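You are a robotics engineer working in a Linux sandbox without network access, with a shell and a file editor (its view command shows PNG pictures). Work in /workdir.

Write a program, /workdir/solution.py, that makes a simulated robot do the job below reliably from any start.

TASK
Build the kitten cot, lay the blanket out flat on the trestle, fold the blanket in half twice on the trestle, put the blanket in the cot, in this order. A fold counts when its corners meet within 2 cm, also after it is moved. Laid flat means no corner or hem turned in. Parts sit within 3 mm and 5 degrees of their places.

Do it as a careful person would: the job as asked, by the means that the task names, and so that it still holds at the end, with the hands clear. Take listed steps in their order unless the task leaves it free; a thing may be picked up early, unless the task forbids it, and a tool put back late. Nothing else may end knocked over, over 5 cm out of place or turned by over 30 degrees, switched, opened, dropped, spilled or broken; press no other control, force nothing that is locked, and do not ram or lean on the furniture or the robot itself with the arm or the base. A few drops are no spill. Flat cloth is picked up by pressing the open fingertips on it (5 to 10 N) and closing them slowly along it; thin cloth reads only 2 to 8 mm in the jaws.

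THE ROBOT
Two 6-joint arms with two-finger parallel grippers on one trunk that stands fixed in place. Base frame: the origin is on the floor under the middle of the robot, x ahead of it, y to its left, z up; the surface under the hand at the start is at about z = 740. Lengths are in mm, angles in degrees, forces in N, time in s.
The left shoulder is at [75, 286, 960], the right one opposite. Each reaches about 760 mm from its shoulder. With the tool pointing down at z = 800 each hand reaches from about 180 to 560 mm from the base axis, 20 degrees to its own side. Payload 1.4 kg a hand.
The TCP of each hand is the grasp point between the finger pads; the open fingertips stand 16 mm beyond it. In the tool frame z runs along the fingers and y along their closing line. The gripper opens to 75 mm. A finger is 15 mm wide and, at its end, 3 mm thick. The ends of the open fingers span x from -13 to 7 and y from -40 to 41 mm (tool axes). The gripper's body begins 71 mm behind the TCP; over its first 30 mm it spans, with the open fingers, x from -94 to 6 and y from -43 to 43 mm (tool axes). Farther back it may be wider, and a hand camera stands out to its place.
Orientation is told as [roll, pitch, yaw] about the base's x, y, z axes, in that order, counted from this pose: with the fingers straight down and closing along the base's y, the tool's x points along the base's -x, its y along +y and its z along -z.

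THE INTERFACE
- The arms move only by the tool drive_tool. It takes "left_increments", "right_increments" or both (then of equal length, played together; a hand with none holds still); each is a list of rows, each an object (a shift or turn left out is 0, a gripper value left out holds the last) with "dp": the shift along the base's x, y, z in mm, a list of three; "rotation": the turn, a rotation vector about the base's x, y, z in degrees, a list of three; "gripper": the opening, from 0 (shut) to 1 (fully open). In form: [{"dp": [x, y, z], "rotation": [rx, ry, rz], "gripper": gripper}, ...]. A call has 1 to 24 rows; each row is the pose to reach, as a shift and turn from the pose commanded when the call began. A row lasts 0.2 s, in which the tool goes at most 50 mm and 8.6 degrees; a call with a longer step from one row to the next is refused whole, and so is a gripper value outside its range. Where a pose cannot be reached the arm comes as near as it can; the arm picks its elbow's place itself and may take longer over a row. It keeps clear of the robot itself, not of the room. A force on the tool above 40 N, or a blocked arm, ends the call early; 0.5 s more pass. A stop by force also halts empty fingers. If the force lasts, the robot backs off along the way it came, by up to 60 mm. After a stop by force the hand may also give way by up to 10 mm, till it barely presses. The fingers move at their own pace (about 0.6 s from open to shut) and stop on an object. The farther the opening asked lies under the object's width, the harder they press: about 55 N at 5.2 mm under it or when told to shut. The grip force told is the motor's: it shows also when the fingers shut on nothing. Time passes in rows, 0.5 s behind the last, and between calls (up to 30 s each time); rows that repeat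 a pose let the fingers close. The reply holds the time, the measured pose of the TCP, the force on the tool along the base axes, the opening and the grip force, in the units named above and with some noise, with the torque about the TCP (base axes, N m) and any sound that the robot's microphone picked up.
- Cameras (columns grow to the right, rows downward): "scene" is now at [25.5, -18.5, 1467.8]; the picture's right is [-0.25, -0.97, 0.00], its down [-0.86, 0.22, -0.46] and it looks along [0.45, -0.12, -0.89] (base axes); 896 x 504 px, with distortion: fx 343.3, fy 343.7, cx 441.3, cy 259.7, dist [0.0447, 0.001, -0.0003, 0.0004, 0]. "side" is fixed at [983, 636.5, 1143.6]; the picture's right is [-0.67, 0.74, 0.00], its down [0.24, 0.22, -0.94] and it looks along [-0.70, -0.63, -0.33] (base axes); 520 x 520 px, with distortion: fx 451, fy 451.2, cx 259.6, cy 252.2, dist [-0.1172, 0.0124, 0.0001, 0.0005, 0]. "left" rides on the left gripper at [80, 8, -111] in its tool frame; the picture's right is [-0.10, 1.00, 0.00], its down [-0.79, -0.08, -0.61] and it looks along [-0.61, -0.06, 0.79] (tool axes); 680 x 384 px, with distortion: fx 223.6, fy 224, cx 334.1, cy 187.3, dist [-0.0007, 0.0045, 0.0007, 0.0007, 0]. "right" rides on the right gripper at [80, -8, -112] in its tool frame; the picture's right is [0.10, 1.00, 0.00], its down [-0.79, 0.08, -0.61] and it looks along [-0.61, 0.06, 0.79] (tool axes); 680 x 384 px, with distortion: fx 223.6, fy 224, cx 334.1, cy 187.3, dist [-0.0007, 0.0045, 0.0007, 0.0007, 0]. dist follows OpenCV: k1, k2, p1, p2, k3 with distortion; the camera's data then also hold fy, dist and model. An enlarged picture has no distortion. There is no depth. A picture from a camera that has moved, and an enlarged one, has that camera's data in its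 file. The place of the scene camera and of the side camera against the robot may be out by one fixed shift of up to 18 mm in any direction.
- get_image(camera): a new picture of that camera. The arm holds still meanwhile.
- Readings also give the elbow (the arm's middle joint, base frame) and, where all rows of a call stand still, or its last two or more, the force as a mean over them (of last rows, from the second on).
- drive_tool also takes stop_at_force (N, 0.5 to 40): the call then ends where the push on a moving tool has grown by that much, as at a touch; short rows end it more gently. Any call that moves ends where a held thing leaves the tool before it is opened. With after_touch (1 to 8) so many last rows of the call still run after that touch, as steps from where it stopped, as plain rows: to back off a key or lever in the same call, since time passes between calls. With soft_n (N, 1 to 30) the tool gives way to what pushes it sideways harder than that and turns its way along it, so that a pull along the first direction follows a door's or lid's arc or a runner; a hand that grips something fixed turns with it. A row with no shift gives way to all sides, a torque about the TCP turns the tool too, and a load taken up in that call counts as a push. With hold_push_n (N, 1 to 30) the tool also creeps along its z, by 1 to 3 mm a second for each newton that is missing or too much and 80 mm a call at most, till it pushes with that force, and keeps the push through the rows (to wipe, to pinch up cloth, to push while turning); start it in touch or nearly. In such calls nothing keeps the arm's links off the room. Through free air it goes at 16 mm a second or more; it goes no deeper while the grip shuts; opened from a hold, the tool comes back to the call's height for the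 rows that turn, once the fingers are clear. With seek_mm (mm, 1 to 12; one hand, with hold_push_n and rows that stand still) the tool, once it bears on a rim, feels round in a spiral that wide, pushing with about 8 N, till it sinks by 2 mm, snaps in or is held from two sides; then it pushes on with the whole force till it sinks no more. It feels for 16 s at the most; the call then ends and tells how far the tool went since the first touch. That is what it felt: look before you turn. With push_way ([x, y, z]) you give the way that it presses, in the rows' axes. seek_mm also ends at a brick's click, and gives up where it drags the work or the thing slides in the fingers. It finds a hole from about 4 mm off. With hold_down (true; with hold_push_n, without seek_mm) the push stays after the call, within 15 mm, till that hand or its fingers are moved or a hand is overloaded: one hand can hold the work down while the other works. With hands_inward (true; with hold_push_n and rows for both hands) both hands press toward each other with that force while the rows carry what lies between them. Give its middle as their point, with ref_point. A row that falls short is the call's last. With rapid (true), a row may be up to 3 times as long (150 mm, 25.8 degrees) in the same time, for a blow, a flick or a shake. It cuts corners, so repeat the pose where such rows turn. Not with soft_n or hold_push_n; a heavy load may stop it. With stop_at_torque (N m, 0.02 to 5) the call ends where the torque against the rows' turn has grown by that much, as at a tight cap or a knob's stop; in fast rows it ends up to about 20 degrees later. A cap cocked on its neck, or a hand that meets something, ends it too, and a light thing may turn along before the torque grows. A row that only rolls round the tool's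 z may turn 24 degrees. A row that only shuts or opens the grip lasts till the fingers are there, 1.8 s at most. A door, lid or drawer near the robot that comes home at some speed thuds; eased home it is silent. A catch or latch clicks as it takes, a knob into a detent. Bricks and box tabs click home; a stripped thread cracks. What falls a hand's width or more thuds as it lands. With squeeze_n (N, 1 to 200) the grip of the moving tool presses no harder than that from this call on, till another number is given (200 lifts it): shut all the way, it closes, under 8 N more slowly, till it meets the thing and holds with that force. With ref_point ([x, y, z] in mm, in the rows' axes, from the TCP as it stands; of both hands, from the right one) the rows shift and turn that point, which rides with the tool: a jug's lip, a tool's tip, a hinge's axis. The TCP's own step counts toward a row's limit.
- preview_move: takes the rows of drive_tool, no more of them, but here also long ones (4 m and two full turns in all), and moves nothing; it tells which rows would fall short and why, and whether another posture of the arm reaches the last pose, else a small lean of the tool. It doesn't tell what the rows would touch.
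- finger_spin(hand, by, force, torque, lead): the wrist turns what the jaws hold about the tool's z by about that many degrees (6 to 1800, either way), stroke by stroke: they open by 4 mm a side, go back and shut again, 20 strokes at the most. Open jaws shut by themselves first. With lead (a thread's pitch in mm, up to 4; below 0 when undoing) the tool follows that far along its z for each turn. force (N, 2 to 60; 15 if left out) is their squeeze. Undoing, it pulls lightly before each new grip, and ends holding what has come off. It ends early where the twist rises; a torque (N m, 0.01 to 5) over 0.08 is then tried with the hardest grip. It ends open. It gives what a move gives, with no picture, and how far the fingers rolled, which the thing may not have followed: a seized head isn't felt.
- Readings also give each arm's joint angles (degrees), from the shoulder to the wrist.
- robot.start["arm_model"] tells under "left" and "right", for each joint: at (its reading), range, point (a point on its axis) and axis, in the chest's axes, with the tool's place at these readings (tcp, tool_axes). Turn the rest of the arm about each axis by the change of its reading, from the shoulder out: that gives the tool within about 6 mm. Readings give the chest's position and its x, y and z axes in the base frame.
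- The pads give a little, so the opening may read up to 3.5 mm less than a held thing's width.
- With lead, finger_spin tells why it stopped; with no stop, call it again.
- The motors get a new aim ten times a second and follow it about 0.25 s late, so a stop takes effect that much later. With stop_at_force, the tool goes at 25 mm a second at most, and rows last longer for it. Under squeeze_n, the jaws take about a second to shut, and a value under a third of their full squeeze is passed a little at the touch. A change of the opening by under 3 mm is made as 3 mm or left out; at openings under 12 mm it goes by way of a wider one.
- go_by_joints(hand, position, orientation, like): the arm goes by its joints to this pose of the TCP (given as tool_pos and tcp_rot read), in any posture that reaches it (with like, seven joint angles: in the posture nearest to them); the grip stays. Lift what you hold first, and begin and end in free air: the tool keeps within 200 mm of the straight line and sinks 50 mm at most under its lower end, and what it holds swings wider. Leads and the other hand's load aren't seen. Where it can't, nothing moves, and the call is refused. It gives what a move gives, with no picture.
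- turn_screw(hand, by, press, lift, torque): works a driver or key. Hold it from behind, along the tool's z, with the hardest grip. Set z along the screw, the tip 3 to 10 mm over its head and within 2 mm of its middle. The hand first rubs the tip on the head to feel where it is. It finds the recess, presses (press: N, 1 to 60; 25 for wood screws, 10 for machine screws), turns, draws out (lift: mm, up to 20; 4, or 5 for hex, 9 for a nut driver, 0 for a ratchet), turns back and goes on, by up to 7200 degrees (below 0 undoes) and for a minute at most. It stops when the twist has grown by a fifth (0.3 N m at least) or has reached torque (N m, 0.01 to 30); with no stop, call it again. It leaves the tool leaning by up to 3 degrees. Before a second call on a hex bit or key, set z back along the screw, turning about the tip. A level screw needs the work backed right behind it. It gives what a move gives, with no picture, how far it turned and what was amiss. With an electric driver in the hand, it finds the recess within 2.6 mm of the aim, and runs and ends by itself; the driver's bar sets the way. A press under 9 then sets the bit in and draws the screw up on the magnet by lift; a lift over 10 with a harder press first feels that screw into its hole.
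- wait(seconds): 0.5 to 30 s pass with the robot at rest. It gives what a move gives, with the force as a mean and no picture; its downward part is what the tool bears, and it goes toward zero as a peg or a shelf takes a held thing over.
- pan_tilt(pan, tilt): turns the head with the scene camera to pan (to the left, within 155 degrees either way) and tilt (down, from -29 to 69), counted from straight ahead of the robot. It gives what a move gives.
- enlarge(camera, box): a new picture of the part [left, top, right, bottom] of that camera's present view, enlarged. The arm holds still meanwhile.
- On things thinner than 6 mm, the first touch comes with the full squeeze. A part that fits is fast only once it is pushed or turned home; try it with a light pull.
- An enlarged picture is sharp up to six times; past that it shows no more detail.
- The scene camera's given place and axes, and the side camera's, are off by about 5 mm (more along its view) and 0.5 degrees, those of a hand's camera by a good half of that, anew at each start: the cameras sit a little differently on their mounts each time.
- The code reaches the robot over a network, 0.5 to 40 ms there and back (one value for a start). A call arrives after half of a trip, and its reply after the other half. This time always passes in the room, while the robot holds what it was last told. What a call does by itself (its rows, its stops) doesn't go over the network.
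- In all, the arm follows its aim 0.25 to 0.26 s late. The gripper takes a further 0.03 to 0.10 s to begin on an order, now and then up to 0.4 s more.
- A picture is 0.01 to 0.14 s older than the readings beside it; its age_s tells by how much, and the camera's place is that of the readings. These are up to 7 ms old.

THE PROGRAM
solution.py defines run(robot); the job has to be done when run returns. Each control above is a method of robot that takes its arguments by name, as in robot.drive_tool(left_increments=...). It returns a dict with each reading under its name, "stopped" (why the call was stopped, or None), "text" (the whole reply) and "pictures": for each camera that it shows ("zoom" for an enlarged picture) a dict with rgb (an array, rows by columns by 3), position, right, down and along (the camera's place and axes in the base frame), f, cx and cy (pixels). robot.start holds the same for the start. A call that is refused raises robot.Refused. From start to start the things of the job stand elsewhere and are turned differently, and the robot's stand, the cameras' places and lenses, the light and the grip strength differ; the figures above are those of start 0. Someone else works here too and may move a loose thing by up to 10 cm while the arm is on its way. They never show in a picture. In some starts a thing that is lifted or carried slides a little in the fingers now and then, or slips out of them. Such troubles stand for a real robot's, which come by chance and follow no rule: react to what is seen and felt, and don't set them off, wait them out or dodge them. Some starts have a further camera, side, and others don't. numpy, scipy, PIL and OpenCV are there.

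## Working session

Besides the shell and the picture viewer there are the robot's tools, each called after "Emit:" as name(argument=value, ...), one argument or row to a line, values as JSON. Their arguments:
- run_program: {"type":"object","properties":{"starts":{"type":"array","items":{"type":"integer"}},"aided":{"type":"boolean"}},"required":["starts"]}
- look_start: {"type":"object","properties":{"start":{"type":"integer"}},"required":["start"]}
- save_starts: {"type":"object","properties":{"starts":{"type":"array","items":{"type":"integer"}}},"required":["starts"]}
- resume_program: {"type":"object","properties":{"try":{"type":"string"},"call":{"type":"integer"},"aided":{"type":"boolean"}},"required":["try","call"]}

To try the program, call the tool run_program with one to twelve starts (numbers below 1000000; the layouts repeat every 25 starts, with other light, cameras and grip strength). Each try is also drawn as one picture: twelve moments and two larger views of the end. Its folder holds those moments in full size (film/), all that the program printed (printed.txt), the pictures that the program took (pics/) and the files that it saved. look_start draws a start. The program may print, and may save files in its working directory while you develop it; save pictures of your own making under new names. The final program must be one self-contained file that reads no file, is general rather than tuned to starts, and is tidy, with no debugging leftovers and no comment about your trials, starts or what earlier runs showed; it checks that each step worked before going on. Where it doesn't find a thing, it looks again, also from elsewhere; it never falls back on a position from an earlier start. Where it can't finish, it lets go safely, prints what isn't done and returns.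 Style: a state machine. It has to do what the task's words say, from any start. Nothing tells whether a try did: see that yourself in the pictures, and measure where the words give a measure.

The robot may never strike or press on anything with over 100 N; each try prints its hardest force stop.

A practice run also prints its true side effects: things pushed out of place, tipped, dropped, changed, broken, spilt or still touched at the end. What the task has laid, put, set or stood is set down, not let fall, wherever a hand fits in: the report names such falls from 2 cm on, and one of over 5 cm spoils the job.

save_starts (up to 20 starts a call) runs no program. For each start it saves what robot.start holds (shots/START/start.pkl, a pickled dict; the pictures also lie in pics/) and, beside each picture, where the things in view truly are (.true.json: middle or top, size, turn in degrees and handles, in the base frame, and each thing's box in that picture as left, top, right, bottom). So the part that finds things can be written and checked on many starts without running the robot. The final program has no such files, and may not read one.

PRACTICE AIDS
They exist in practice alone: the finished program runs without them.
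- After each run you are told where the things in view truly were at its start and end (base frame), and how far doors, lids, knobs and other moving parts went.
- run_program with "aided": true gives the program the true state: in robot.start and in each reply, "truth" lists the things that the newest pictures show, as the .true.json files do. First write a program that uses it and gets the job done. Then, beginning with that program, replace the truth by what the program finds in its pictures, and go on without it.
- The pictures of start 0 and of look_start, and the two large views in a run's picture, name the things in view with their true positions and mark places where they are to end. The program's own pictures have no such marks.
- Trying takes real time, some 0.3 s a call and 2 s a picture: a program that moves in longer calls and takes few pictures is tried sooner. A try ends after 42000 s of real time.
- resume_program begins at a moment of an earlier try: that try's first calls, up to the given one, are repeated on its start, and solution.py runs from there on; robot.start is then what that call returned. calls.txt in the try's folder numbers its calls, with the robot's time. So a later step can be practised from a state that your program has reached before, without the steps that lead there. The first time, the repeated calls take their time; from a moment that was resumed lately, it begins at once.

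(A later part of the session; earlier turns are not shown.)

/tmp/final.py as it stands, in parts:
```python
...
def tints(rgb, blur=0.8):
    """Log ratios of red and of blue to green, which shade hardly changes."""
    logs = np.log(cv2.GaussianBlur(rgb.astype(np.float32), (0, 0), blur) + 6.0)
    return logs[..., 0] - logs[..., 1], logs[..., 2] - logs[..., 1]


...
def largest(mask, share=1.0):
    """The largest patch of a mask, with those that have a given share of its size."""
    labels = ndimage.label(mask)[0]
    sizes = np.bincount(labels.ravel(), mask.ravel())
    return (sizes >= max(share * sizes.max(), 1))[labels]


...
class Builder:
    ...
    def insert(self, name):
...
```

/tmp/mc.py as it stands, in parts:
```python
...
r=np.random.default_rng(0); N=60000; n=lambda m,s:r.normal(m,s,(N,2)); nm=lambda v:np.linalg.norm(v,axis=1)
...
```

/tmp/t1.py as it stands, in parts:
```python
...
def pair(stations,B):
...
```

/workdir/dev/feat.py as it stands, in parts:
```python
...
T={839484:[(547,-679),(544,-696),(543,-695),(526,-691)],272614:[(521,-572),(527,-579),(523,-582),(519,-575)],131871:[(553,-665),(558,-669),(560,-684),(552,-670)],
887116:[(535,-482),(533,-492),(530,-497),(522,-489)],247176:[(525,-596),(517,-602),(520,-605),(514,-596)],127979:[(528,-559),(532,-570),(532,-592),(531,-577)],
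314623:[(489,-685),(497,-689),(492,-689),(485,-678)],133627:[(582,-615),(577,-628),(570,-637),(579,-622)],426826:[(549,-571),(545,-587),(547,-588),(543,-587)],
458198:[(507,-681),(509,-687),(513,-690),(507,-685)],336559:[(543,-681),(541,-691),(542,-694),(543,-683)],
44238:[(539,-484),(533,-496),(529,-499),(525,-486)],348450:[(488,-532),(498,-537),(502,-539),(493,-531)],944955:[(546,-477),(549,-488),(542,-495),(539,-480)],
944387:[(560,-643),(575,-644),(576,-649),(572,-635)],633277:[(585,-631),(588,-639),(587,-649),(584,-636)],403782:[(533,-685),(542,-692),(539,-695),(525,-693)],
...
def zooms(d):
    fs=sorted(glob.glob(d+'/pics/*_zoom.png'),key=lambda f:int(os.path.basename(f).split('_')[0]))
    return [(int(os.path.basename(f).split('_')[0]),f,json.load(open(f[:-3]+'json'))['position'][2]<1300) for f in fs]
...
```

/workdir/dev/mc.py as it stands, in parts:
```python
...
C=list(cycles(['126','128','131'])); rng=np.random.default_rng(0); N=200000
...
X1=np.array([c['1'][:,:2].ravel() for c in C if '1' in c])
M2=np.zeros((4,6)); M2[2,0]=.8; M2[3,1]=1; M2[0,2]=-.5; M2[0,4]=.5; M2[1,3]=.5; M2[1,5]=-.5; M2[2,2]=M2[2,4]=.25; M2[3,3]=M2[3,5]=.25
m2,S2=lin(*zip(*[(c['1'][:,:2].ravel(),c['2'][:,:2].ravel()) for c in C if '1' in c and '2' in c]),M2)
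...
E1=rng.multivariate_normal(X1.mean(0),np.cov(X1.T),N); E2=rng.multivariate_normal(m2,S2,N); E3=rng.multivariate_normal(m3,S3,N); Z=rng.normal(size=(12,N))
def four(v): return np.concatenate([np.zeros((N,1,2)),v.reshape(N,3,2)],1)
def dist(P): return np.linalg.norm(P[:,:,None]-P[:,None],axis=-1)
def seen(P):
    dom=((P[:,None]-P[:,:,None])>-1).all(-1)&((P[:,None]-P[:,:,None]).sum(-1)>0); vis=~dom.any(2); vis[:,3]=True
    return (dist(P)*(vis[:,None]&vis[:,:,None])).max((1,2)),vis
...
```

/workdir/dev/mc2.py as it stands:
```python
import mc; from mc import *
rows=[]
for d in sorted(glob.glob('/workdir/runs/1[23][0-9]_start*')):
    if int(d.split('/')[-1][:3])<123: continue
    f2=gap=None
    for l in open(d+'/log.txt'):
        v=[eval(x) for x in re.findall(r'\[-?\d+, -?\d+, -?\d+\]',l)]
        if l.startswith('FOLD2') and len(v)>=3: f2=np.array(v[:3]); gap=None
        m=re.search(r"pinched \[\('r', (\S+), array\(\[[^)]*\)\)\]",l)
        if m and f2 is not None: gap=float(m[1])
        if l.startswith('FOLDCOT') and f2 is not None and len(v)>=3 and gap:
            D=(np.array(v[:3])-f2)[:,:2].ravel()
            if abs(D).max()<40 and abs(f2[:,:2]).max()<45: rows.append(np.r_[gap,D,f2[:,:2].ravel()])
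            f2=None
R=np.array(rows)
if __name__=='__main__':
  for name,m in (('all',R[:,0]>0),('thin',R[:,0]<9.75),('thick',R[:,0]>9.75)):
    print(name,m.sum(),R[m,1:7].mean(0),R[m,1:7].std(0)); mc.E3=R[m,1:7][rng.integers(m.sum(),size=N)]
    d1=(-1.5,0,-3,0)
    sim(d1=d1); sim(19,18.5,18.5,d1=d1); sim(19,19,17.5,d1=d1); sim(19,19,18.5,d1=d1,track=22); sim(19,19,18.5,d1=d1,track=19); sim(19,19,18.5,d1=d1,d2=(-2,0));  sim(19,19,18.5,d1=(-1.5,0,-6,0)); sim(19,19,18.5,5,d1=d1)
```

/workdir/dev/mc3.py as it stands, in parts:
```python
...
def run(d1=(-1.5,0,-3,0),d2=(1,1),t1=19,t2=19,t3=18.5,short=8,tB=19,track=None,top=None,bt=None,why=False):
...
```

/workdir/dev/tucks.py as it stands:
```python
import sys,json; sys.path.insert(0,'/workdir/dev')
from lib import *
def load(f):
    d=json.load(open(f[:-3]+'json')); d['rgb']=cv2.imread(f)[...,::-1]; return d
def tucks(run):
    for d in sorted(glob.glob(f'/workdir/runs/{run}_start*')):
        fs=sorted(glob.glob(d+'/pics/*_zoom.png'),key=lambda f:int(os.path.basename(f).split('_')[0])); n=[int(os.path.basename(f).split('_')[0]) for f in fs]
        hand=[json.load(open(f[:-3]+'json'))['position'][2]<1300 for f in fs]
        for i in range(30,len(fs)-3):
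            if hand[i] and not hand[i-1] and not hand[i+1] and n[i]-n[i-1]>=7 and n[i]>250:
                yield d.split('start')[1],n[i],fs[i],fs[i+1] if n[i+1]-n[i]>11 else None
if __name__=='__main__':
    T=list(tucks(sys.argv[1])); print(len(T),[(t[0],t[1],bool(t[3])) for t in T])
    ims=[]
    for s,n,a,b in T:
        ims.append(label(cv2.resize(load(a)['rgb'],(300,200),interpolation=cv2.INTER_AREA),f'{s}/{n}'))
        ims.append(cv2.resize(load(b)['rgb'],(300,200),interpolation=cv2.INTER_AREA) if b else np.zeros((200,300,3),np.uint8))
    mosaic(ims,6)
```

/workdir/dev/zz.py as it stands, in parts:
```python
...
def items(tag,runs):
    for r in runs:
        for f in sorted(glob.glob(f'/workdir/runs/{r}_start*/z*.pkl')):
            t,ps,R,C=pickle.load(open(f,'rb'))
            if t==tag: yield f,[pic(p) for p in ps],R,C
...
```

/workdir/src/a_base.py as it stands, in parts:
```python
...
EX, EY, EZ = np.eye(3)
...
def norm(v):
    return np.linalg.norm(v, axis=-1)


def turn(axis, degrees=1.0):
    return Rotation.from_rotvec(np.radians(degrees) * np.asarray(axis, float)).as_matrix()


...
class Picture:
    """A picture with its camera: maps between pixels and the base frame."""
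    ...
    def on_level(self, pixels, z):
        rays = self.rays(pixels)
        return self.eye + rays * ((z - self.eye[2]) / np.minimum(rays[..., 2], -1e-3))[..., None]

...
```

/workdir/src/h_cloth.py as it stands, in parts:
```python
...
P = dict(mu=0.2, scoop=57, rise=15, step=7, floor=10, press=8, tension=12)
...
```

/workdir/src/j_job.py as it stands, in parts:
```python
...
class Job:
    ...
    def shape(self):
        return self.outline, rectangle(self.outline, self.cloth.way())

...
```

View /tmp/m.png

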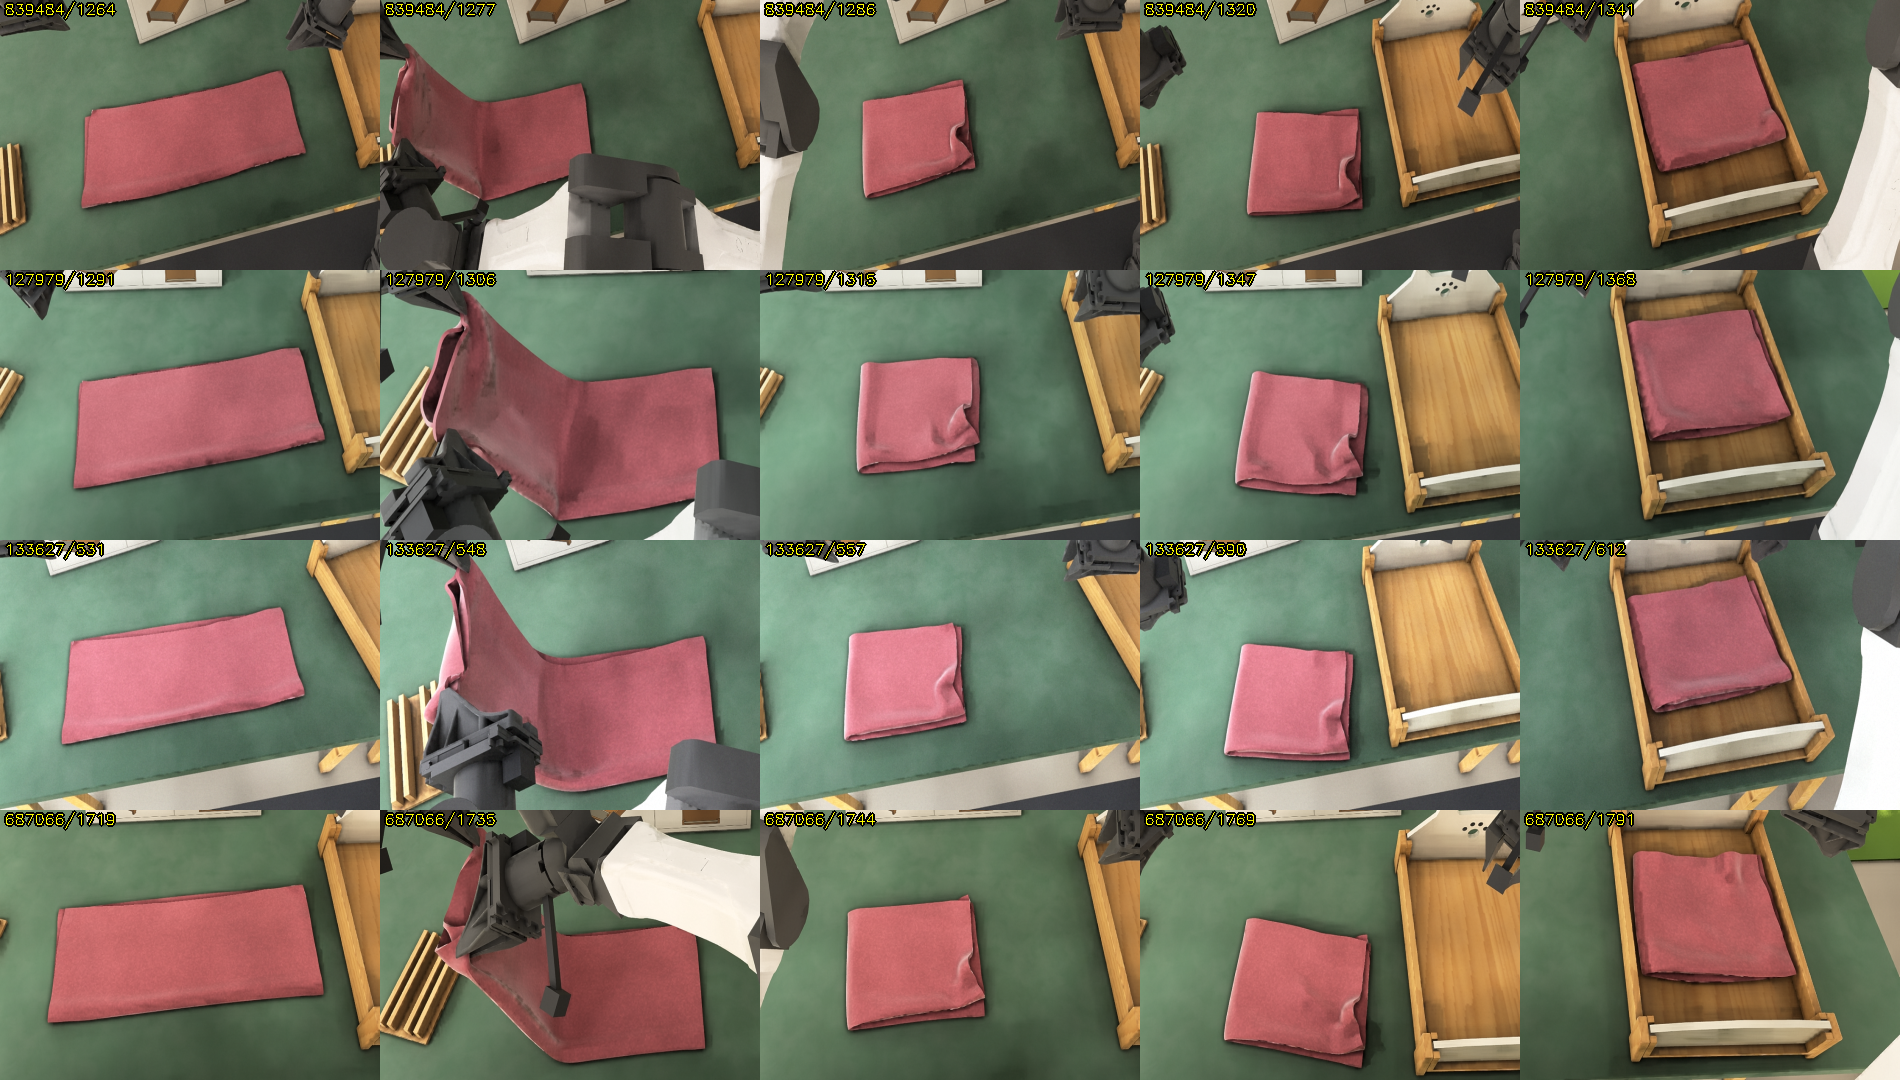

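```bash
cd /workdir && cat > dev/feat2.py <<'E'
from feat import *
def rim(f,level):
    p=Picture(load(f)); m=largest(sum(tints(p.rgb,1.0))>0.3); c=max(cv2.findContours(m.view(np.uint8),cv2.RETR_EXTERNAL,cv2.CHAIN_APPROX_NONE)[0],key=len)[:,0]
    return p.on_level(c,level)
def way_of(r):
    a=cv2.minAreaRect(r[:,:2].astype(np.float32))[2]; return (a+45)%90-45
def outer(r,way):
    A=turn(EZ,way); L=r@A; k=np.argmax(L[:,0]-L[:,1]); m=norm((L-L[k])[:,:2])<28
    return np.array([L[m,0].max(),L[m,1].min()])
def left(r,way):
    L=r@turn(EZ,way); k=np.argmax(L[:,0]+L[:,1]); m=(L[:,0]<L[k,0]-15)&(L[:,0]>L[k,0]-60)&(L[:,1]>L[k,1]-40)
    return np.median(L[m,1])
def widths(r,way):
    L=r@turn(EZ,way); x=L[:,0].max(); return [np.ptp(L[abs(L[:,0]-x+d)<8,1]) for d in (45,100)]
out={}
for s,t in T.items():
    Z=zooms(glob.glob(f'/workdir/runs/13[67]_start{s}')[0]); H=[i for i,z in enumerate(Z) if z[2]][-7:]
    h=rim(Z[H[0]-1][1],746); a=rim(Z[H[2]-2][1],746); q=rim(Z[H[2]-1][1],754); q2=rim(Z[H[4]-1][1],754); b=rim(Z[H[4]+1][1],786)
    w=way_of(h); wq=way_of(q); w2=way_of(q2); wb=way_of(b); t=np.array(t,float); t=((t-t[0])@turn(EZ,0)[:2,:2])[1:]
    f=np.r_[left(h,w)-outer(h,w)[1],left(q,wq)-outer(q,wq)[1],left(q2,w2)-outer(q2,w2)[1],left(b,wb)-outer(b,wb)[1],widths(b,wb),outer(q,wq)-outer(a,wq)]
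    out[s]=f,t; print(s,f,t.ravel().astype(int))
pickle.dump(out,open('/tmp/feat.pkl','wb'))
F=np.array([v[0] for v in out.values()]); Y=np.array([v[1].ravel() for v in out.values()])
F=np.c_[F,F[:,1]-F[:,0]/2,F[:,3]-F[:,0]/2,F[:,3]-F[:,2]]
np.set_printoptions(precision=2); print(np.corrcoef(F.T,Y.T)[:F.shape[1],F.shape[1]:])
E
cd dev && time python3 feat2.py; cat st.py | cut -c1-300; python3 - <<'E'
import sys; sys.path.insert(0,'/workdir/dev')
from mc2 import *
print(X1.mean(0),X1.std(0),len(X1)); print(m2,np.sqrt(np.diag(S2))); print(len(R),R[:,1:7].mean(0),R[:,1:7].std(0)); print(R.astype(int))
E
```

```text
839484 [524.  257.8 252.6 264.  264.8 262.6   4.1  -1.1] [ -3 -17  -4 -16 -21 -12]
272614 [528.7 259.6 254.  254.4 255.5 262.6  -3.7  -4. ] [  6  -7   2 -10  -2  -3]
131871 [527.9 267.  263.2 267.2 269.1 266.7   4.5 -22.2] [  5  -4   7 -19  -1  -5]
887116 [533.4 263.7 258.4 271.1 271.4 270.2  30.4 -12.7] [ -2 -10  -5 -15 -13  -7]
247176 [531.7 264.4 259.9 264.  263.2 265.3   2.3 -16. ] [ -8  -6  -5  -9 -11   0]
127979 [531.3 270.  266.1 271.9 272.7 270.1   3.2 -26.1] [  4 -11   4 -33   3 -18]
314623 [531.8 261.7 256.8 268.9 265.7 263.2   4.4  -6.9] [ 8 -4  3 -4 -4  7]
133627 [530.9 265.7 261.3 272.2 272.6 271.4  -0.9 -14.8] [ -5 -13 -12 -22  -3  -7]
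426826 [533.  265.3 260.6 266.2 266.8 262.6   5.   -9.1] [ -4 -16  -2 -17  -6 -16]
458198 [532.2 258.5 259.3 264.1 265.1 265.5   2.7 -13.8] [ 2 -6  6 -9  0 -4]
336559 [528.2 264.  258.2 270.  267.  265.3  10.5  -8. ] [ -2 -10  -1 -13   0  -2]
44238 [531.1 255.9 254.9 268.6 267.2 263.8   3.9  -5.8] [ -6 -12 -10 -15 -14  -2]
348450 [530.8 265.7 259.9 256.9 259.2 263.6   3.3  -2.9] [10 -5 14 -7  5  1]
944955 [529.  265.2 261.  264.1 261.3 264.7   1.9 -19.9] [  3 -11  -4 -18  -7  -3]
944387 [535.7 265.1 259.2 259.8 262.7 270.8   5.2  -3. ] [15 -1 16 -6 12  8]
633277 [524.4 261.8 258.2 263.8 263.1 263.7   8.1 -22.1] [  3  -8   2 -18  -1  -5]
403782 [527.5 259.  254.2 264.8 265.5 262.3   0.7  -5.1] [  9  -7   6 -10  -8  -8]
122972 [528.9 270.5 266.3 273.  269.4 264.1  14.6 -16.7] [ -4  -6  -5 -15  -6  -3]
687066 [535.  261.5 256.6 252.6 253.3 262.3  17.3  -4.5] [ 5 -1  4 -5  1  5]
945140 [516.1 257.8 255.3 263.4 262.9 265.    2.5  -9.7] [ 14  -7   9 -11  10  -9]
304559 [530.7 260.5 256.4 268.1 265.8 264.6  -2.8  -6.6] [  1 -13   4 -11 -10  -2]
[[-0.2   0.2  -0.04  0.15 -0.04  0.37]
 [-0.1   0.12 -0.   -0.44  0.26 -0.1 ]
 [-0.17  0.11 -0.05 -0.52  0.28 -0.17]
 [-0.49 -0.46 -0.51 -0.57 -0.32 -0.39]
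 [-0.41 -0.44 -0.4  -0.64 -0.24 -0.49]
 [ 0.    0.02 -0.03 -0.43  0.28 -0.08]
 [-0.18  0.16 -0.16  0.04 -0.11  0.08]
 [ 0.23  0.04  0.21  0.7  -0.08  0.37]
 [ 0.01  0.02  0.02 -0.54  0.29 -0.3 ]
 [-0.38 -0.49 -0.46 -0.58 -0.28 -0.49]
 [-0.41 -0.58 -0.52 -0.24 -0.55 -0.3 ]]
import sys,glob,re,numpy as np
def cycles(runs):
    for r in runs:
        for f in sorted(glob.glob(f'/workdir/runs/{r}_start*/log.txt')):
            cur=None
            for l in open(f):
                m=re.match(r'FOLD(0|1|2|COT) ',l)
                if not m: continue
                if m[1]=='0':
                    if cur: yield cur
                    cur={'run':f.split('/')[-2]}; continue
                v=np.array([eval(x) for x in re.findall(r'\[-?\d+, -?\d+, -?\d+\]',l)])
                if cur is not None and np.abs(v[:,:2]).max()<60: cur.setdefault(m[1],v)
            if cur: yield cur
if __name__=='__main__':
    np.set_printoptions(precision=1,suppress=True,linewidth=200)
    C=list(cycles(sys.argv[1:]))
    def show(n,X): X=np.array(X,float); X=X.reshape(len(X),-1); print(n,len(X),'med',np.median(X,0),'mean',X.mean(0),'sd',X.std(0))
    show('A,B',[c['1'][:,:2] for c in C if '1' in c])
    show('A,B|pass',[c['1'][:,:2] for c in C if '1' in c and '2' in c])
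    show('F2 c0,c3,c2',[c['2'][:,:2] for c in C if '2' in c])
    show('slip c3-c2',[(c['2'][1]-c['2'][2]-c['1'][0]*(-1,1,1))[:2] for c in C if '2' in c and '1' in c])
    show('transfer',[(c['COT']-c['2'])[:,:2] for c in C if 'COT' in c and '2' in c])
real	0m7.588s
user	0m3.797s
sys	0m0.649s
Traceback (most recent call last):
  File "<stdin>", line 2, in <module>
  File "/workdir/dev/mc2.py", line 6, in <module>
    for l in open(d+'/log.txt'):
             ~~~~^^^^^^^^^^^^^^
FileNotFoundError: [Errno 2] No such file or directory: '/workdir/runs/135_start5003/log.txt'
```

```bash
cd /workdir/dev && sed -i "s/if int(d.split('\/')\[-1\]\[:3\])<123: continue/if not 123<=int(d.split('\/')[-1][:3])<134: continue/" mc2.py && python3 - <<'E'
import sys; sys.path.insert(0,'/workdir/dev')
from mc3 import *
print(X1.mean(0),X1.std(0),len(X1)); print(m2,np.sqrt(np.diag(S2))); print(len(R),R[:,1:7].mean(0),R[:,1:7].std(0)); print(R.astype(int))
print(run(why=True))
E
grep -n "def fold_state" -A16 lib.py | cut -c1-420; cd ..; for r in 131 132 133; do grep -h "^Q = " runs/${r}_start*/src.txt | sort | uniq -c; done; python3 dev/st.py 132 133
```

```text
[15.67 -3.59  6.18  3.47] [5.29 6.62 4.06 7.24] 92
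[ -0.21   0.36  15.74   5.23 -12.01  -6.68] [1.89 1.84 9.9  7.18 7.71 6.62]
58 [  3.97  -7.59   6.38 -10.55   2.97  -0.53] [4.44 6.71 7.21 8.38 5.52 7.07]
[[  8   0  -7  14   0  19  11   9  -2  -5   2 -24  -4]
 [  8  12 -13  15 -10   7  -4   6  -3   2   5  -1 -12]
 [  9  -2 -16   0  -8  -3  -3  10   0  -7  -1 -10  -4]
 [ 10   5 -14   7 -17   1  -9   6  -7 -16   5 -16  -3]
 [  8  -1  -9   4 -11  -5   0   5   5  -1  10  -3   2]
 [  9   6 -18  17 -23  11 -13  11  -5  -8   1 -10 -12]
 [  8   7 -21   9 -24   7  -7   8  -9   4   5 -14  -7]
 [  8  -3  -2   0  -3  -3  10  11  -2   6   7  -8 -16]
 [ 10   7  -6  11  -4   2   3   4  -1  -2  -8 -14 -12]
 [  8   5 -10  11 -14   4  -5  12  -1  -6   9  -8  -2]
 [  8   2   4   7   2  -2  17   3  -4  -2  -2 -10  -4]
 [  8   8   1   5   8   1  13   9   1   1   5  -1 -15]
 [ 11   8  -8  12 -15   3  -5   8   8   5   0   1 -10]
 [  8   2  -3   7  -9  -2  -2   8   5   5  18 -13   7]
 [  8  11 -17   7 -19   7 -10   0  19  13  15  -7  15]
 [  8   1  -8   4 -15   4   0   2  -7  15   2  -4   3]
 [  7  -2  -2  -3 -28   1  -1   5  -2  35   5   6   9]
 [  9   2  -6  -1  -9   9   3   0   4  14   6  -9  -1]
 [  9   4 -11   6  -9   4   0   5   0   5  13  -9   4]
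 [ 11  -3  -5  -7  -7   0  -1   3  -3  10  10 -12   7]
 [  8   3 -19   3 -24   4 -11   6   4   5  17  -8  10]
 [  8   2  -3   2  -6   1   3   6   7   7  15  -3  -2]
 [  8   1   0  -2  -4  -5   0   1   8  17   8  -2   5]
 [ 10  10 -11   5 -11   2   5   0  13  24  13   0  11]
 [  8   4 -10  -1  -7  -4   2   1   1   8   6 -14   1]
 [ 10   1 -22  29 -34  10 -15   9  -8 -12  -6  -8  -9]
 [ 11   0  -9   2 -20   4 -11   8   7   8   4  -4 -11]
 [  7   4  -4  -1  -7   4   3   5  12  19  14  -7   4]
 [  9   2 -11   0 -16   1  -1   2  18  16  10  -2  -3]
 [ 10  -5  -7   0 -10  -2  -2   6   1   1   8  -6   0]
 [ 10   5  -6   3 -16  -1  -2   3   1  10   9  -6  -3]
 [  8   1  -5 -10 -15   0  -8   9  11  34  14   5  10]
 [  8   7  -2   4  -1   2   1   3  12  10   9  -2  -3]
 [ 10   6 -13  11 -12   5   4   9  -2  -7   6  -5 -13]
 [  9   3 -11  16 -16   6  -6  10   6  -3  18  -3   5]
 [ 11  -2  -7   7 -13  -2  -5  17  -8  10   0  11 -21]
 [ 10  -1  -6   6 -16  -1  -1   4  -1  -2   5 -14  -2]
 [ 10  -1  -8   1 -13  -2  -3   5  -3  -3   7  -7  -1]
 [ 11  12 -16  18 -13   9  -3   5   4  -4   5   0  -8]
 [  9   3   9   8   0  -3  14   3   1   8   3   6  -1]
 [  8   6  -3   8 -11   5   2  -1   7  14  19   9  -1]
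 [ 11  10 -12  11  -5   6   0  11  -1  11  -4   7  -9]
 [  8   7   0  14  -3   2   5   1   3  -8  15  -7   1]
 [ 10   3  -2  -3  -2  -2   9   2  -3  18  -5   3  -5]
 [ 10   5 -13   4 -17  -6  -7   3  -3   3  -1  -2   2]
 [  9   8 -15  14 -21   1  -9  -1  -9  -5  -1  -5   1]
 [ 10  11 -20  18 -26  10  -6   1   0  -3   2 -13  -6]
 [  9  -2   0   1   5   2   9  11  -2  15  -5   6  -4]
 [  8   1  -1   9   1   2   9   4   5   3  11   0   5]
 [ 10  16 -11  23 -10  25  -5   7   2  14  -6  -2 -13]
 [ 10   7  -1   8  -4   5  -2   2  -2   7  -5  -8  -7]
 [  8   6 -17   0 -16   5 -14  -1   9  12   4  -6   1]
 [  8  11   3  17  -2  11   5   2   1   1   0  -3   1]
 [  9   4  -3   2  -7   7   0   4   8   9   7  -9  -1]
 [  8   4  -4   6  -9   1   0   5  18   0  20  -6   5]
 [  8   8  -6   6  -7   5   1   1   4   8   2  -6  -5]
 [  8   1  -6   4 -11   1  -2   2   8   6  12   5   4]
 [  8   0   3   2   2  -1  13   2   4   3   6  -4  -9]]
c1 c3 0.096 vis [0.13 0.25 0.85 1.  ] B [3.93 3.31] F [ 3.72  4.37 12.03  6.91  3.74  0.24] G [ 9.13 -0.21 20.82  1.05 10.64  3.72]
c0 c3 0.026 vis [0.17 0.41 0.58 1.  ] B [2.17 2.72] F [ 1.27  3.15  5.92  6.89 -1.79  0.1 ] G [ 0.78 -2.01  9.04 -4.1   4.09  3.04]
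c0 c2 0.019 vis [0.09 0.01 0.71 1.  ] B [ 3.16 -4.75] F [ 2.2  -4.16  5.58  6.18 -2.12  3.96] G [  3.95 -11.53  13.5    2.87   6.91  11.24]
c1 c2 0.014 vis [0.01 0.16 0.55 1.  ] B [2.97 6.2 ] F [ 2.85  7.5   5.39 10.12  2.37  5.23] G [ 5.42  4.68 14.26  9.1  11.88 15.  ]
c1 c0 0.011 vis [0.54 0.3  0.82 1.  ] B [ 4.62 -1.48] F [ 3.8  -0.67  4.19  7.32 -1.52 -0.38] G [ 10.58 -11.22  12.53  -3.36   4.21  -2.52]
c3 c2 0.005 vis [0.44 0.52 0.09 1.  ] B [3.27 1.95] F [ 2.25  2.51  1.28  2.33 -3.64  4.91] G [  2.86  -1.9    0.78 -16.91  -1.81   5.13]
p 0.64 0.39 0.48 T 2163 false 0.325 0.194 0.105 loss 0.227
244:def fold_state(c,o,tag):
245-    """offsets from the bottom corner: along the long side outward, across outward, height"""
246-    C=np.array(SPY[0].T['blanket']['own_corners'],float); way=c.way() if tag!='COT' else heading(c.scene.cot[:3,1]*np.sign(c.scene.cot[0,1])); R=rectangle(o,way); sides=norm(np.roll(R,-1,0)-R).astype(int)
247-    u=unit(R[1]+R[0]-R[2]-R[3]); A=np.array([u,np.cross(EZ,u),EZ]).T; rel=lambda i,j:((C[c.ids[i]]-at_height(C[c.ids[j]],740))@A).round().astype(int).tolist()
248-    if tag=='FLAT': c.ids=[int(np.argmin(norm(C-r))) for r in R]; D=(C[c.ids]-R)[:,:2]; c.off=np.r_[np.median(D,0),0]; log('FOLD0',sides,norm(D-np.median(D,0)).astype(int),C[c.ids,2].astype(int)-740,SPY[0].T['blanket']['lies_open']); return R
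249-    if tag=='1': log('FOLD1',sides,'A',rel(3,2),'B',rel(0,1))
250-    else: log('FOLD'+tag,sides,rel(0,1),rel(3,1),rel(2,1),'max',int(max(norm((a-b)[:2]) for a in C for b in C)))
251-    pickle.dump((tag,[{**o.picture.__dict__,'rgb':u8(o.picture)}],R,C[c.ids]),open(f'z{SPY[0].n:04d}.pkl','wb'))
252-    return R
253-FOLDER=[None]
254-def whole(robot,first='FETCH_BOARD'):
255-    g,sc=prepared(robot); j=Job(robot); j.rig,j.scene,j.homes=g,sc,dict(cot=sc.cot,rack=sc.rack,leaflet=sc.leaflet); j.builder,j.cloth=Builder(g,sc),Cloth(g,sc); j.spreader,j.folder=Spreader(j.cloth),Folder(j.cloth)
256-    if first=='MAKE_ROOM': no_build()
257-    j.run(State[first]); return j
258-def again(robot,run,call):
259-    g,j,st=restore(robot,f'/workdir/runs/{run}_start{start_no()}/cp{call}.pkl'); j.begun[st]-=1; return j,st
260-class _Old(pickle.Unpickler):
     12 Q = dict(crease=25, deep=43, lead={1: (-13, -9.5, 0), -1: (7, -13, 0)}, lead2={1: (10, 1, 0), -1: (-6, -15, 0)}, ldepth=55, rslant=20, inset=18, splay=45, nod=30, short=26, drag=20, low=22, aside=3, gap=36, tilt=30, stroke=15)
     12 Q = dict(crease=25, deep=43, lead={1: (-13, -8, 0), -1: (7, -10, 0)}, lead2={1: (8, 0, 0), -1: (-6, -15, 0)}, ldepth=55, rslant=20, inset=18, splay=45, nod=30, short=26, drag=20, low=22, aside=3, gap=36, tilt=30, stroke=15)
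     12 Q = dict(crease=25, deep=43, lead={1: (-13, -8, 0), -1: (7, -10, 0)}, lead2={1: (8, 0, 0), -1: (-6, -15, 0)}, ldepth=55, rslant=20, inset=18, splay=45, nod=30, short=26, drag=20, low=22, aside=3, gap=36, tilt=30, stroke=15)
A,B 52 med [13.  -4.5  2.   5.5] mean [12.9 -4.7  2.6  5.9] sd [3.8 6.2 4.8 6.4]
A,B|pass 35 med [13. -4.  2.  5.] mean [12.6 -3.4  2.9  5.3] sd [3.2 5.  4.  5.5]
F2 c0,c3,c2 35 med [ 3.  7. 15.  6. -5. -3.] mean [ 3.   6.5 12.5  4.3 -4.3 -3.5] sd [3.1 5.1 7.5 7.1 6.2 5.9]
slip c3-c2 35 med [30. 10.] mean [29.4 11.2] sd [6.8 4.7]
transfer 6 med [ 4.  -3.5  5.  -7.   3.   0.5] mean [ 4.7 -2.2  6.2 -5.7  4.   2.8] sd [3.8 3.8 5.1 4.4 4.1 5. ]
```

```bash
cd /workdir/dev && cat > mc4.py <<'E'
from mc3 import *
from feat import T as TRUE
def run(d1=(-1.5,0,-3,0),d2=(1,1),t1=19,t2=19,t3=19,short=9,ov=15,over=None,tn=3.5,wide=None,say=True):
    a=E1+d1; f=a@M2+E2+np.r_[0,0,d2,d2]; g=f+E3; nr=lambda v:np.linalg.norm(v,axis=-1)
    A,B=nr(a[:,:2]),nr(a[:,2:]); mA=A+1.5*Z[0]; mB=B*(a[:,2:].min(1)<-1)+1.5*Z[1]
    p1=(mA>short)&(mA<t1)&(mB<t1)&(nr(a[:,2:]+3*Z[6:8].T)<ov); P1=p1.mean()
    k=np.flatnonzero(p1)[:60000]; F,G,z=four(f)[k],four(g)[k],Z[:,k]
    s2,v=seen(F); p2=(s2+2*z[2]<t2)
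    if over: p2&=F[...,0].max(1)+tn*z[4]<over
    s3,v3=seen(G); p3=p2&(s3+1.7*z[3]<t3)
    if wide: p3&=G[...,0].max(1)+7*z[5]<wide
    dG=dist(G).max((1,2)); worst=np.max([A[k],B[k],dist(F).max((1,2)),dG],0); pair=lambda P:dist(P)[:,[0,1,2,3],[1,2,3,0]].max(1); w2=np.max([A[k],B[k],pair(F),pair(G)],0)
    T=(190+52*P1+150*P1*p2.mean())/(P1*p3.mean())
    return f'p {P1:.2f} {p2.mean():.2f} {p3[p2].mean():.2f} T {T:.0f} end {(dG[p3]>20).mean():.3f} any {(worst[p3]>20).mean():.3f} pairs {(w2[p3]>20).mean():.3f} G {g[k][p3].mean(0).round(1)} sd {g[k][p3].std(0).round(1)}'
if __name__=='__main__':
    t=np.array(list(TRUE.values()),float); t=(t-t[:,:1])[:,1:,::-1]*(-1,1); print('seen',t.mean(0).ravel(),t.std(0).ravel())
    for k in [{},dict(d2=(-2,1)),dict(d2=(-4,1)),dict(d2=(-6,1)),dict(d2=(-4,3)),dict(d1=(-1.5,0,-6,0)),dict(d1=(-1.5,0,-6,0),d2=(-2,1)),dict(d1=(-1.5,0,-8,0),d2=(-2,1)),dict(d1=(-1.5,0,-6,0),d2=(-4,1)),
      dict(over=16),dict(over=13),dict(over=10),dict(over=14,d2=(-2,1)),dict(over=14,d1=(-1.5,0,-6,0),d2=(-2,1)),dict(over=11,d1=(-1.5,0,-6,0),d2=(-2,1)),dict(over=14,d1=(-1.5,0,-6,0),d2=(-2,1),t3=17.5),dict(wide=22),dict(wide=22,d1=(-1.5,0,-6,0),d2=(-2,1))]: print(run(**k),k)
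E
time python3 mc4.py
```

```text
seen [ 8.3  2.4 13.5  1.4  4.  -3.6] [4.3 6.3 6.5 7.  6.4 7.7]
p 0.56 0.41 0.51 T 2204 end 0.262 any 0.323 pairs 0.203 G [ 5.1 -2.   8.9 -1.5  1.3  0.6] sd [5.3 7.7 9.  9.2 8.2 8.2] {}
p 0.56 0.39 0.50 T 2290 end 0.233 any 0.291 pairs 0.185 G [ 5.1 -2.1  7.1 -2.3 -0.5  0.3] sd [5.3 7.7 8.8 9.4 8.  8.2] {'d2': (-2, 1)}
p 0.56 0.37 0.50 T 2428 end 0.225 any 0.284 pairs 0.182 G [ 5.  -2.1  6.  -2.7 -1.6  0.1] sd [5.3 7.7 8.7 9.5 7.8 8.2] {'d2': (-4, 1)}
p 0.56 0.34 0.49 T 2653 end 0.222 any 0.279 pairs 0.182 G [ 5.  -2.2  5.  -3.3 -2.6 -0.2] sd [5.3 7.6 8.7 9.6 7.7 8.1] {'d2': (-6, 1)}
p 0.56 0.38 0.51 T 2306 end 0.236 any 0.300 pairs 0.195 G [ 5.1 -2.1  6.4 -1.4 -1.3  1.3] sd [5.3 7.8 8.8 9.6 7.9 8.4] {'d2': (-4, 3)}
p 0.56 0.41 0.52 T 2118 end 0.249 any 0.311 pairs 0.209 G [ 3.1 -2.4  8.1 -1.6  0.4  0.5] sd [5.3 7.9 8.9 9.2 8.2 8.2] {'d1': (-1.5, 0, -6, 0)}
p 0.56 0.40 0.52 T 2171 end 0.221 any 0.279 pairs 0.188 G [ 3.  -2.5  6.2 -2.4 -1.4  0.1] sd [5.3 7.9 8.7 9.4 8.  8.2] {'d1': (-1.5, 0, -6, 0), 'd2': (-2, 1)}
p 0.55 0.40 0.53 T 2147 end 0.218 any 0.278 pairs 0.197 G [ 1.6 -2.7  5.7 -2.4 -2.  -0. ] sd [5.3 7.9 8.7 9.4 8.  8.2] {'d1': (-1.5, 0, -8, 0), 'd2': (-2, 1)}
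p 0.56 0.38 0.52 T 2275 end 0.215 any 0.273 pairs 0.184 G [ 3.  -2.5  5.1 -2.8 -2.6 -0.1] sd [5.3 7.8 8.7 9.4 7.8 8.1] {'d1': (-1.5, 0, -6, 0), 'd2': (-4, 1)}
p 0.56 0.34 0.54 T 2383 end 0.228 any 0.286 pairs 0.183 G [ 5.  -2.1  7.8 -1.7  0.5  0.4] sd [5.3 7.8 8.3 9.3 7.8 8.3] {'over': 16}
p 0.56 0.30 0.56 T 2569 end 0.214 any 0.270 pairs 0.176 G [ 4.8 -2.1  7.2 -1.8 -0.   0.4] sd [5.3 7.8 8.1 9.4 7.6 8.3] {'over': 13}
p 0.56 0.25 0.58 T 2990 end 0.196 any 0.249 pairs 0.167 G [ 4.6 -2.2  6.2 -1.9 -0.8  0.2] sd [5.3 7.8 7.9 9.4 7.4 8.3] {'over': 10}
p 0.56 0.33 0.54 T 2481 end 0.208 any 0.262 pairs 0.172 G [ 4.9 -2.2  6.1 -2.4 -1.3  0.1] sd [5.3 7.7 8.2 9.5 7.6 8.2] {'over': 14, 'd2': (-2, 1)}
p 0.56 0.35 0.55 T 2312 end 0.200 any 0.256 pairs 0.177 G [ 2.9 -2.6  5.3 -2.5 -2.1 -0.1] sd [5.3 7.9 8.2 9.5 7.6 8.2] {'over': 14, 'd1': (-1.5, 0, -6, 0), 'd2': (-2, 1)}
p 0.56 0.31 0.57 T 2466 end 0.192 any 0.246 pairs 0.171 G [ 2.8 -2.6  4.8 -2.5 -2.6 -0.1] sd [5.3 8.  8.  9.5 7.4 8.2] {'over': 11, 'd1': (-1.5, 0, -6, 0), 'd2': (-2, 1)}
p 0.56 0.35 0.47 T 2712 end 0.178 any 0.232 pairs 0.158 G [ 2.8 -2.2  5.  -2.2 -1.6  0.2] sd [5.3 7.7 8.2 9.4 7.6 7.9] {'over': 14, 'd1': (-1.5, 0, -6, 0), 'd2': (-2, 1), 't3': 17.5}
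p 0.56 0.41 0.44 T 2552 end 0.202 any 0.266 pairs 0.167 G [ 4.6 -2.   7.2 -1.9 -0.1  0.3] sd [5.1 7.7 7.8 9.4 7.2 8.3] {'wide': 22}
p 0.56 0.40 0.48 T 2367 end 0.187 any 0.246 pairs 0.168 G [ 2.7 -2.5  5.1 -2.6 -2.3 -0.1] sd [5.1 7.9 7.9 9.5 7.3 8.2] {'wide': 22, 'd1': (-1.5, 0, -6, 0), 'd2': (-2, 1)}
real	0m7.392s
user	0m8.483s
sys	0m0.949s
```

```bash
cd /workdir/dev && cat > mc5.py <<'E'
from mc3 import *
HT=np.array([3,8,18,25.])
def view(P,s):
    Q=P+(12-HT)[:,None]*s; dom=((Q[:,None]-Q[:,:,None])>-2.5).all(-1)&((Q[:,None]-Q[:,:,None]).sum(-1)>0); vis=~dom.any(2); vis[:,3]=True
    Q[:,3]=P[:,3]; both=vis[:,None]&vis[:,:,None]
    return (dist(Q)*both).max((1,2)),(dist(Q[...,:1])*both).max((1,2))
def run(d1=(0,0,-1,2),d2=(3,1),t1=19,t2=19,t3=19,short=9,ov=15,over=None,s0=0,s1=None,t4=18,sq=None,why=False):
    a=E1+d1; f=a@M2+E2+np.r_[0,0,d2,d2]; g=f+E3; nr=lambda v:np.linalg.norm(v,axis=-1)
    A,B=nr(a[:,:2]),nr(a[:,2:]); mA=A+1.5*Z[0]; mB=B*(a[:,2:].min(1)<-1)+1.5*Z[1]
    p1=(mA>short)&(mA<t1)&(mB<t1)&(nr(a[:,2:]+3*Z[6:8].T)<ov); P1=p1.mean()
    k=np.flatnonzero(p1)[:40000]; F,G,z=four(f)[k],four(g)[k],Z[:,k]
    p2=view(F,np.zeros(2))[0]+2*z[2]<t2
    if over: p2&=F[...,0].max(1)+3.5*z[4]<over
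    if sq: p2&=view(F,np.array([0,sq[0]]))[1]+1.7*z[9]<sq[1]
    p3=p2&(view(G,np.array([0,s0]))[0]+1.7*z[3]<t3)
    if s1 is not None: p3&=view(G,np.array([0,s1]))[1]+1.7*z[5]<t4
    dG=dist(G).max((1,2)); worst=np.max([A[k],B[k],dist(F).max((1,2)),dG],0); pair=lambda P:dist(P)[:,[0,1,2,3],[1,2,3,0]].max(1); w2=np.max([A[k],B[k],pair(F),pair(G)],0)
    T=(190+52*P1+150*P1*p2.mean())/(P1*p3.mean())
    return f'p {P1:.2f} {p2.mean():.2f} {p3[p2].mean():.2f} T {T:.0f} end {(dG[p3]>20).mean():.3f} any {(worst[p3]>20).mean():.3f} pairs {(w2[p3]>20).mean():.3f} G {g[k][p3].mean(0).round(1)}'
if __name__=='__main__':
    n=dict(d1=(-1.5,0,-4,2),d2=(0,1))
    for k in [dict(d1=(-1.5,0,-1,2),s0=-.15),dict(d1=(-1.5,0,-1,2)),n]+[dict(n,**k) for k in [dict(s0=.2),dict(s0=.35),dict(s0=.5),dict(s0=.35,t3=20.5),dict(s1=.25),dict(s1=.4),dict(s1=.6),dict(s1=.4,t4=16),dict(over=14),dict(over=14,s1=.4),dict(over=14,s0=.3),dict(s1=.4,sq=(.5,17))]]: print(run(**k),k)
E
python3 mc5.py; cat > slants.py <<'E'
from feat import *
for s,t in T.items():
    Z=zooms(glob.glob(f'/workdir/runs/13[67]_start{s}')[0]); H=[z for z in Z if z[2]][-7:]; o=[]
    for k,lev in ((1,746),(2,752),(5,780)):
        p=Picture(load(H[k][1])); c=p.on_level(p.size[None]/2,lev)[0]; d=p.eye-c; o+=[c[:2].round(),(100*d[:2]/d[2]).round(),round(d[2])]
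    print(s,*o)
n=0
for f in sorted(glob.glob('/workdir/runs/*/q[0-9]*.pkl')):
    try: d,W,C=pickle.load(open(f,'rb'))
    except Exception: continue
    if len(C)==4:
        e=d['eye']-W.mean((0,1)); s=e[:2]/e[2]; n+=1
        if s[0]>.12: print(f[14:],s*100,C[:,2].min())
print(n)
E
python3 slants.py; grep -n "def tints" -A22 ../src/*.py | cut -d- -f3- | head -50
```

```text
p 0.51 0.41 0.57 T 2085 end 0.369 any 0.429 pairs 0.247 G [ 7.  -1.4 11.8 -2.   3.9  0.7] {'d1': (-1.5, 0, -1, 2), 's0': -0.15}
p 0.51 0.41 0.53 T 2248 end 0.336 any 0.400 pairs 0.232 G [ 6.8 -1.  11.1 -1.3  3.5  1.2] {'d1': (-1.5, 0, -1, 2)}
p 0.53 0.41 0.54 T 2135 end 0.268 any 0.328 pairs 0.206 G [ 4.7 -1.3  8.2 -1.9  0.5  0.7] {'d1': (-1.5, 0, -4, 2), 'd2': (0, 1)}
p 0.53 0.41 0.50 T 2325 end 0.241 any 0.304 pairs 0.194 G [ 4.5 -0.8  7.5 -1.2  0.1  1.2] {'d1': (-1.5, 0, -4, 2), 'd2': (0, 1), 's0': 0.2}
p 0.53 0.41 0.46 T 2513 end 0.230 any 0.295 pairs 0.189 G [ 4.4 -0.5  6.9 -0.7 -0.3  1.6] {'d1': (-1.5, 0, -4, 2), 'd2': (0, 1), 's0': 0.35}
p 0.53 0.41 0.42 T 2722 end 0.223 any 0.288 pairs 0.185 G [ 4.3 -0.2  6.5 -0.3 -0.6  2. ] {'d1': (-1.5, 0, -4, 2), 'd2': (0, 1), 's0': 0.5}
p 0.53 0.41 0.53 T 2177 end 0.261 any 0.322 pairs 0.208 G [ 4.5 -0.7  7.5 -1.1 -0.5  1.3] {'d1': (-1.5, 0, -4, 2), 'd2': (0, 1), 's0': 0.35, 't3': 20.5}
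p 0.53 0.41 0.49 T 2345 end 0.236 any 0.297 pairs 0.189 G [ 4.4 -1.1  7.4 -2.   0.4  0.8] {'d1': (-1.5, 0, -4, 2), 'd2': (0, 1), 's1': 0.25}
p 0.53 0.41 0.48 T 2389 end 0.225 any 0.287 pairs 0.183 G [ 4.4 -1.1  7.1 -2.   0.2  0.7] {'d1': (-1.5, 0, -4, 2), 'd2': (0, 1), 's1': 0.4}
p 0.53 0.41 0.47 T 2435 end 0.213 any 0.275 pairs 0.176 G [ 4.3 -1.   6.8 -2.  -0.1  0.7] {'d1': (-1.5, 0, -4, 2), 'd2': (0, 1), 's1': 0.6}
p 0.53 0.41 0.44 T 2645 end 0.216 any 0.278 pairs 0.180 G [ 4.2 -1.   6.7 -2.   0.4  0.8] {'d1': (-1.5, 0, -4, 2), 'd2': (0, 1), 's1': 0.4, 't4': 16}
p 0.53 0.33 0.58 T 2367 end 0.232 any 0.288 pairs 0.186 G [ 4.4 -1.3  6.9 -2.1 -0.6  0.6] {'d1': (-1.5, 0, -4, 2), 'd2': (0, 1), 'over': 14}
p 0.53 0.33 0.53 T 2595 end 0.200 any 0.258 pairs 0.169 G [ 4.2 -1.2  6.1 -2.1 -0.7  0.6] {'d1': (-1.5, 0, -4, 2), 'd2': (0, 1), 'over': 14, 's1': 0.4}
p 0.53 0.33 0.52 T 2659 end 0.206 any 0.266 pairs 0.176 G [ 4.2 -0.7  6.  -1.1 -1.1  1.3] {'d1': (-1.5, 0, -4, 2), 'd2': (0, 1), 'over': 14, 's0': 0.3}
p 0.53 0.35 0.53 T 2470 end 0.220 any 0.275 pairs 0.173 G [ 4.4 -1.   7.  -2.   0.2  0.7] {'d1': (-1.5, 0, -4, 2), 'd2': (0, 1), 's1': 0.4, 'sq': (0.5, 17)}
839484 [ 488. -257.] [ 26. -32.] 235 [506. -37.] [-2. -3.] 178 [ 504. -425.] [-4.  1.] 230
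272614 [ 496. -287.] [ 30. -21.] 240 [502. -39.] [-0.  4.] 169 [ 500. -415.] [-0.  8.] 239
131871 [ 488. -294.] [ 32. -29.] 226 [512. -71.] [ 2. -1.] 172 [ 511. -440.] [1. 2.] 227
887116 [ 518. -265.] [ 28. -25.] 234 [512. -50.] [-3. -3.] 173 [ 508. -432.] [-1.  3.] 228
247176 [ 513. -266.] [ 23. -26.] 238 [514. -55.] [-6. -1.] 175 [ 512. -432.] [-6.  4.] 236
127979 [ 497. -283.] [ 24. -24.] 243 [504. -64.] [-4.  3.] 170 [ 503. -434.] [-5.  8.] 239
314623 [ 524. -264.] [ 24. -26.] 242 [526. -49.] [-10.  -3.] 175 [ 513. -438.] [-6.  4.] 236
133627 [ 505. -276.] [ 30. -24.] 238 [506. -52.] [1. 2.] 172 [ 544. -425.] [0. 6.] 238
426826 [ 501. -286.] [ 24. -27.] 232 [488. -48.] [-8. -1.] 172 [ 523. -435.] [-7.  4.] 240
458198 [ 509. -300.] [ 24. -26.] 240 [528. -53.] [-6. -4.] 178 [ 505. -446.] [-5.  4.] 236
336559 [ 502. -277.] [ 27. -29.] 234 [488. -40.] [-3. -3.] 177 [ 507. -407.] [-2.  1.] 232
44238 [ 519. -274.] [ 22. -24.] 243 [517. -54.] [-8. -2.] 174 [ 507. -437.] [-6.  4.] 235
348450 [ 482. -271.] [ 31. -24.] 235 [480. -35.] [ 1. -2.] 176 [ 471. -418.] [3. 2.] 231
944955 [ 524. -266.] [ 26. -24.] 240 [516. -46.] [-6. -4.] 178 [ 522. -423.] [-2.  3.] 234
944387 [ 497. -296.] [ 26. -27.] 234 [505. -53.] [-7. -5.] 175 [ 536. -445.] [-1.  3.] 239
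633277 [ 515. -281.] [ 31. -25.] 234 [533. -74.] [1. 2.] 167 [ 542. -450.] [1. 6.] 238
403782 [ 542. -261.] [ 19. -26.] 246 [520. -32.] [-12.  -6.] 181 [ 513. -414.] [-9.  2.] 236
122972 [ 470. -232.] [ 30. -32.] 202 [478. -60.] [ 1. -2.] 178 [ 510. -438.] [-2.  1.] 228
687066 [ 523. -256.] [ 26. -25.] 236 [495. -40.] [-5. -6.] 177 [ 497. -427.] [-2.  2.] 234
945140 [ 502. -262.] [ 23. -25.] 242 [481. -43.] [-8. -2.] 176 [ 566. -431.] [-6.  4.] 242
304559 [ 482. -292.] [ 27. -30.] 235 [493. -64.] [-4. -3.] 176 [ 502. -433.] [-3.  1.] 231
../src/b_shapes.py:57:def tints(rgb, blur=0.8):
    """Log ratios of red and of blue to green, which shade hardly changes."""
    logs = np.log(cv2.GaussianBlur(rgb.astype(np.float32), (0, 0), blur) + 6.0)
    return logs[..., 0] - logs[..., 1], logs[..., 2] - logs[..., 1]


def wooden(picture):
    red, blue = tints(picture.rgb)
    return np.clip(np.minimum(red, -0.1 - blue + np.maximum(0.3 - red, 0)) / 0.5, -0.5, 0.5)


def colourless(picture):
    red, blue = tints(picture.rgb)
    return -np.clip(np.hypot(red - 0.01, 0.5 * (blue + 0.05)) / 0.24, 0.0, 1.0)


def dark_grey(picture):
    plain, light = colourless(picture), cv2.GaussianBlur(picture.rgb[..., 1], (0, 0), 0.8)
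    level = np.percentile(light[plain >= np.percentile(plain, 85)], 50)
    return np.minimum(plain, -np.clip((light / level - 1.4) / 0.8, 0.0, 1.0))


def looks(picture):
Traceback (most recent call last):
  File "/workdir/dev/slants.py", line 12, in <module>
    e=d['eye']-W.mean((0,1)); s=e[:2]/e[2]; n+=1
      ~^^^^^^^
KeyError: 'eye'
```

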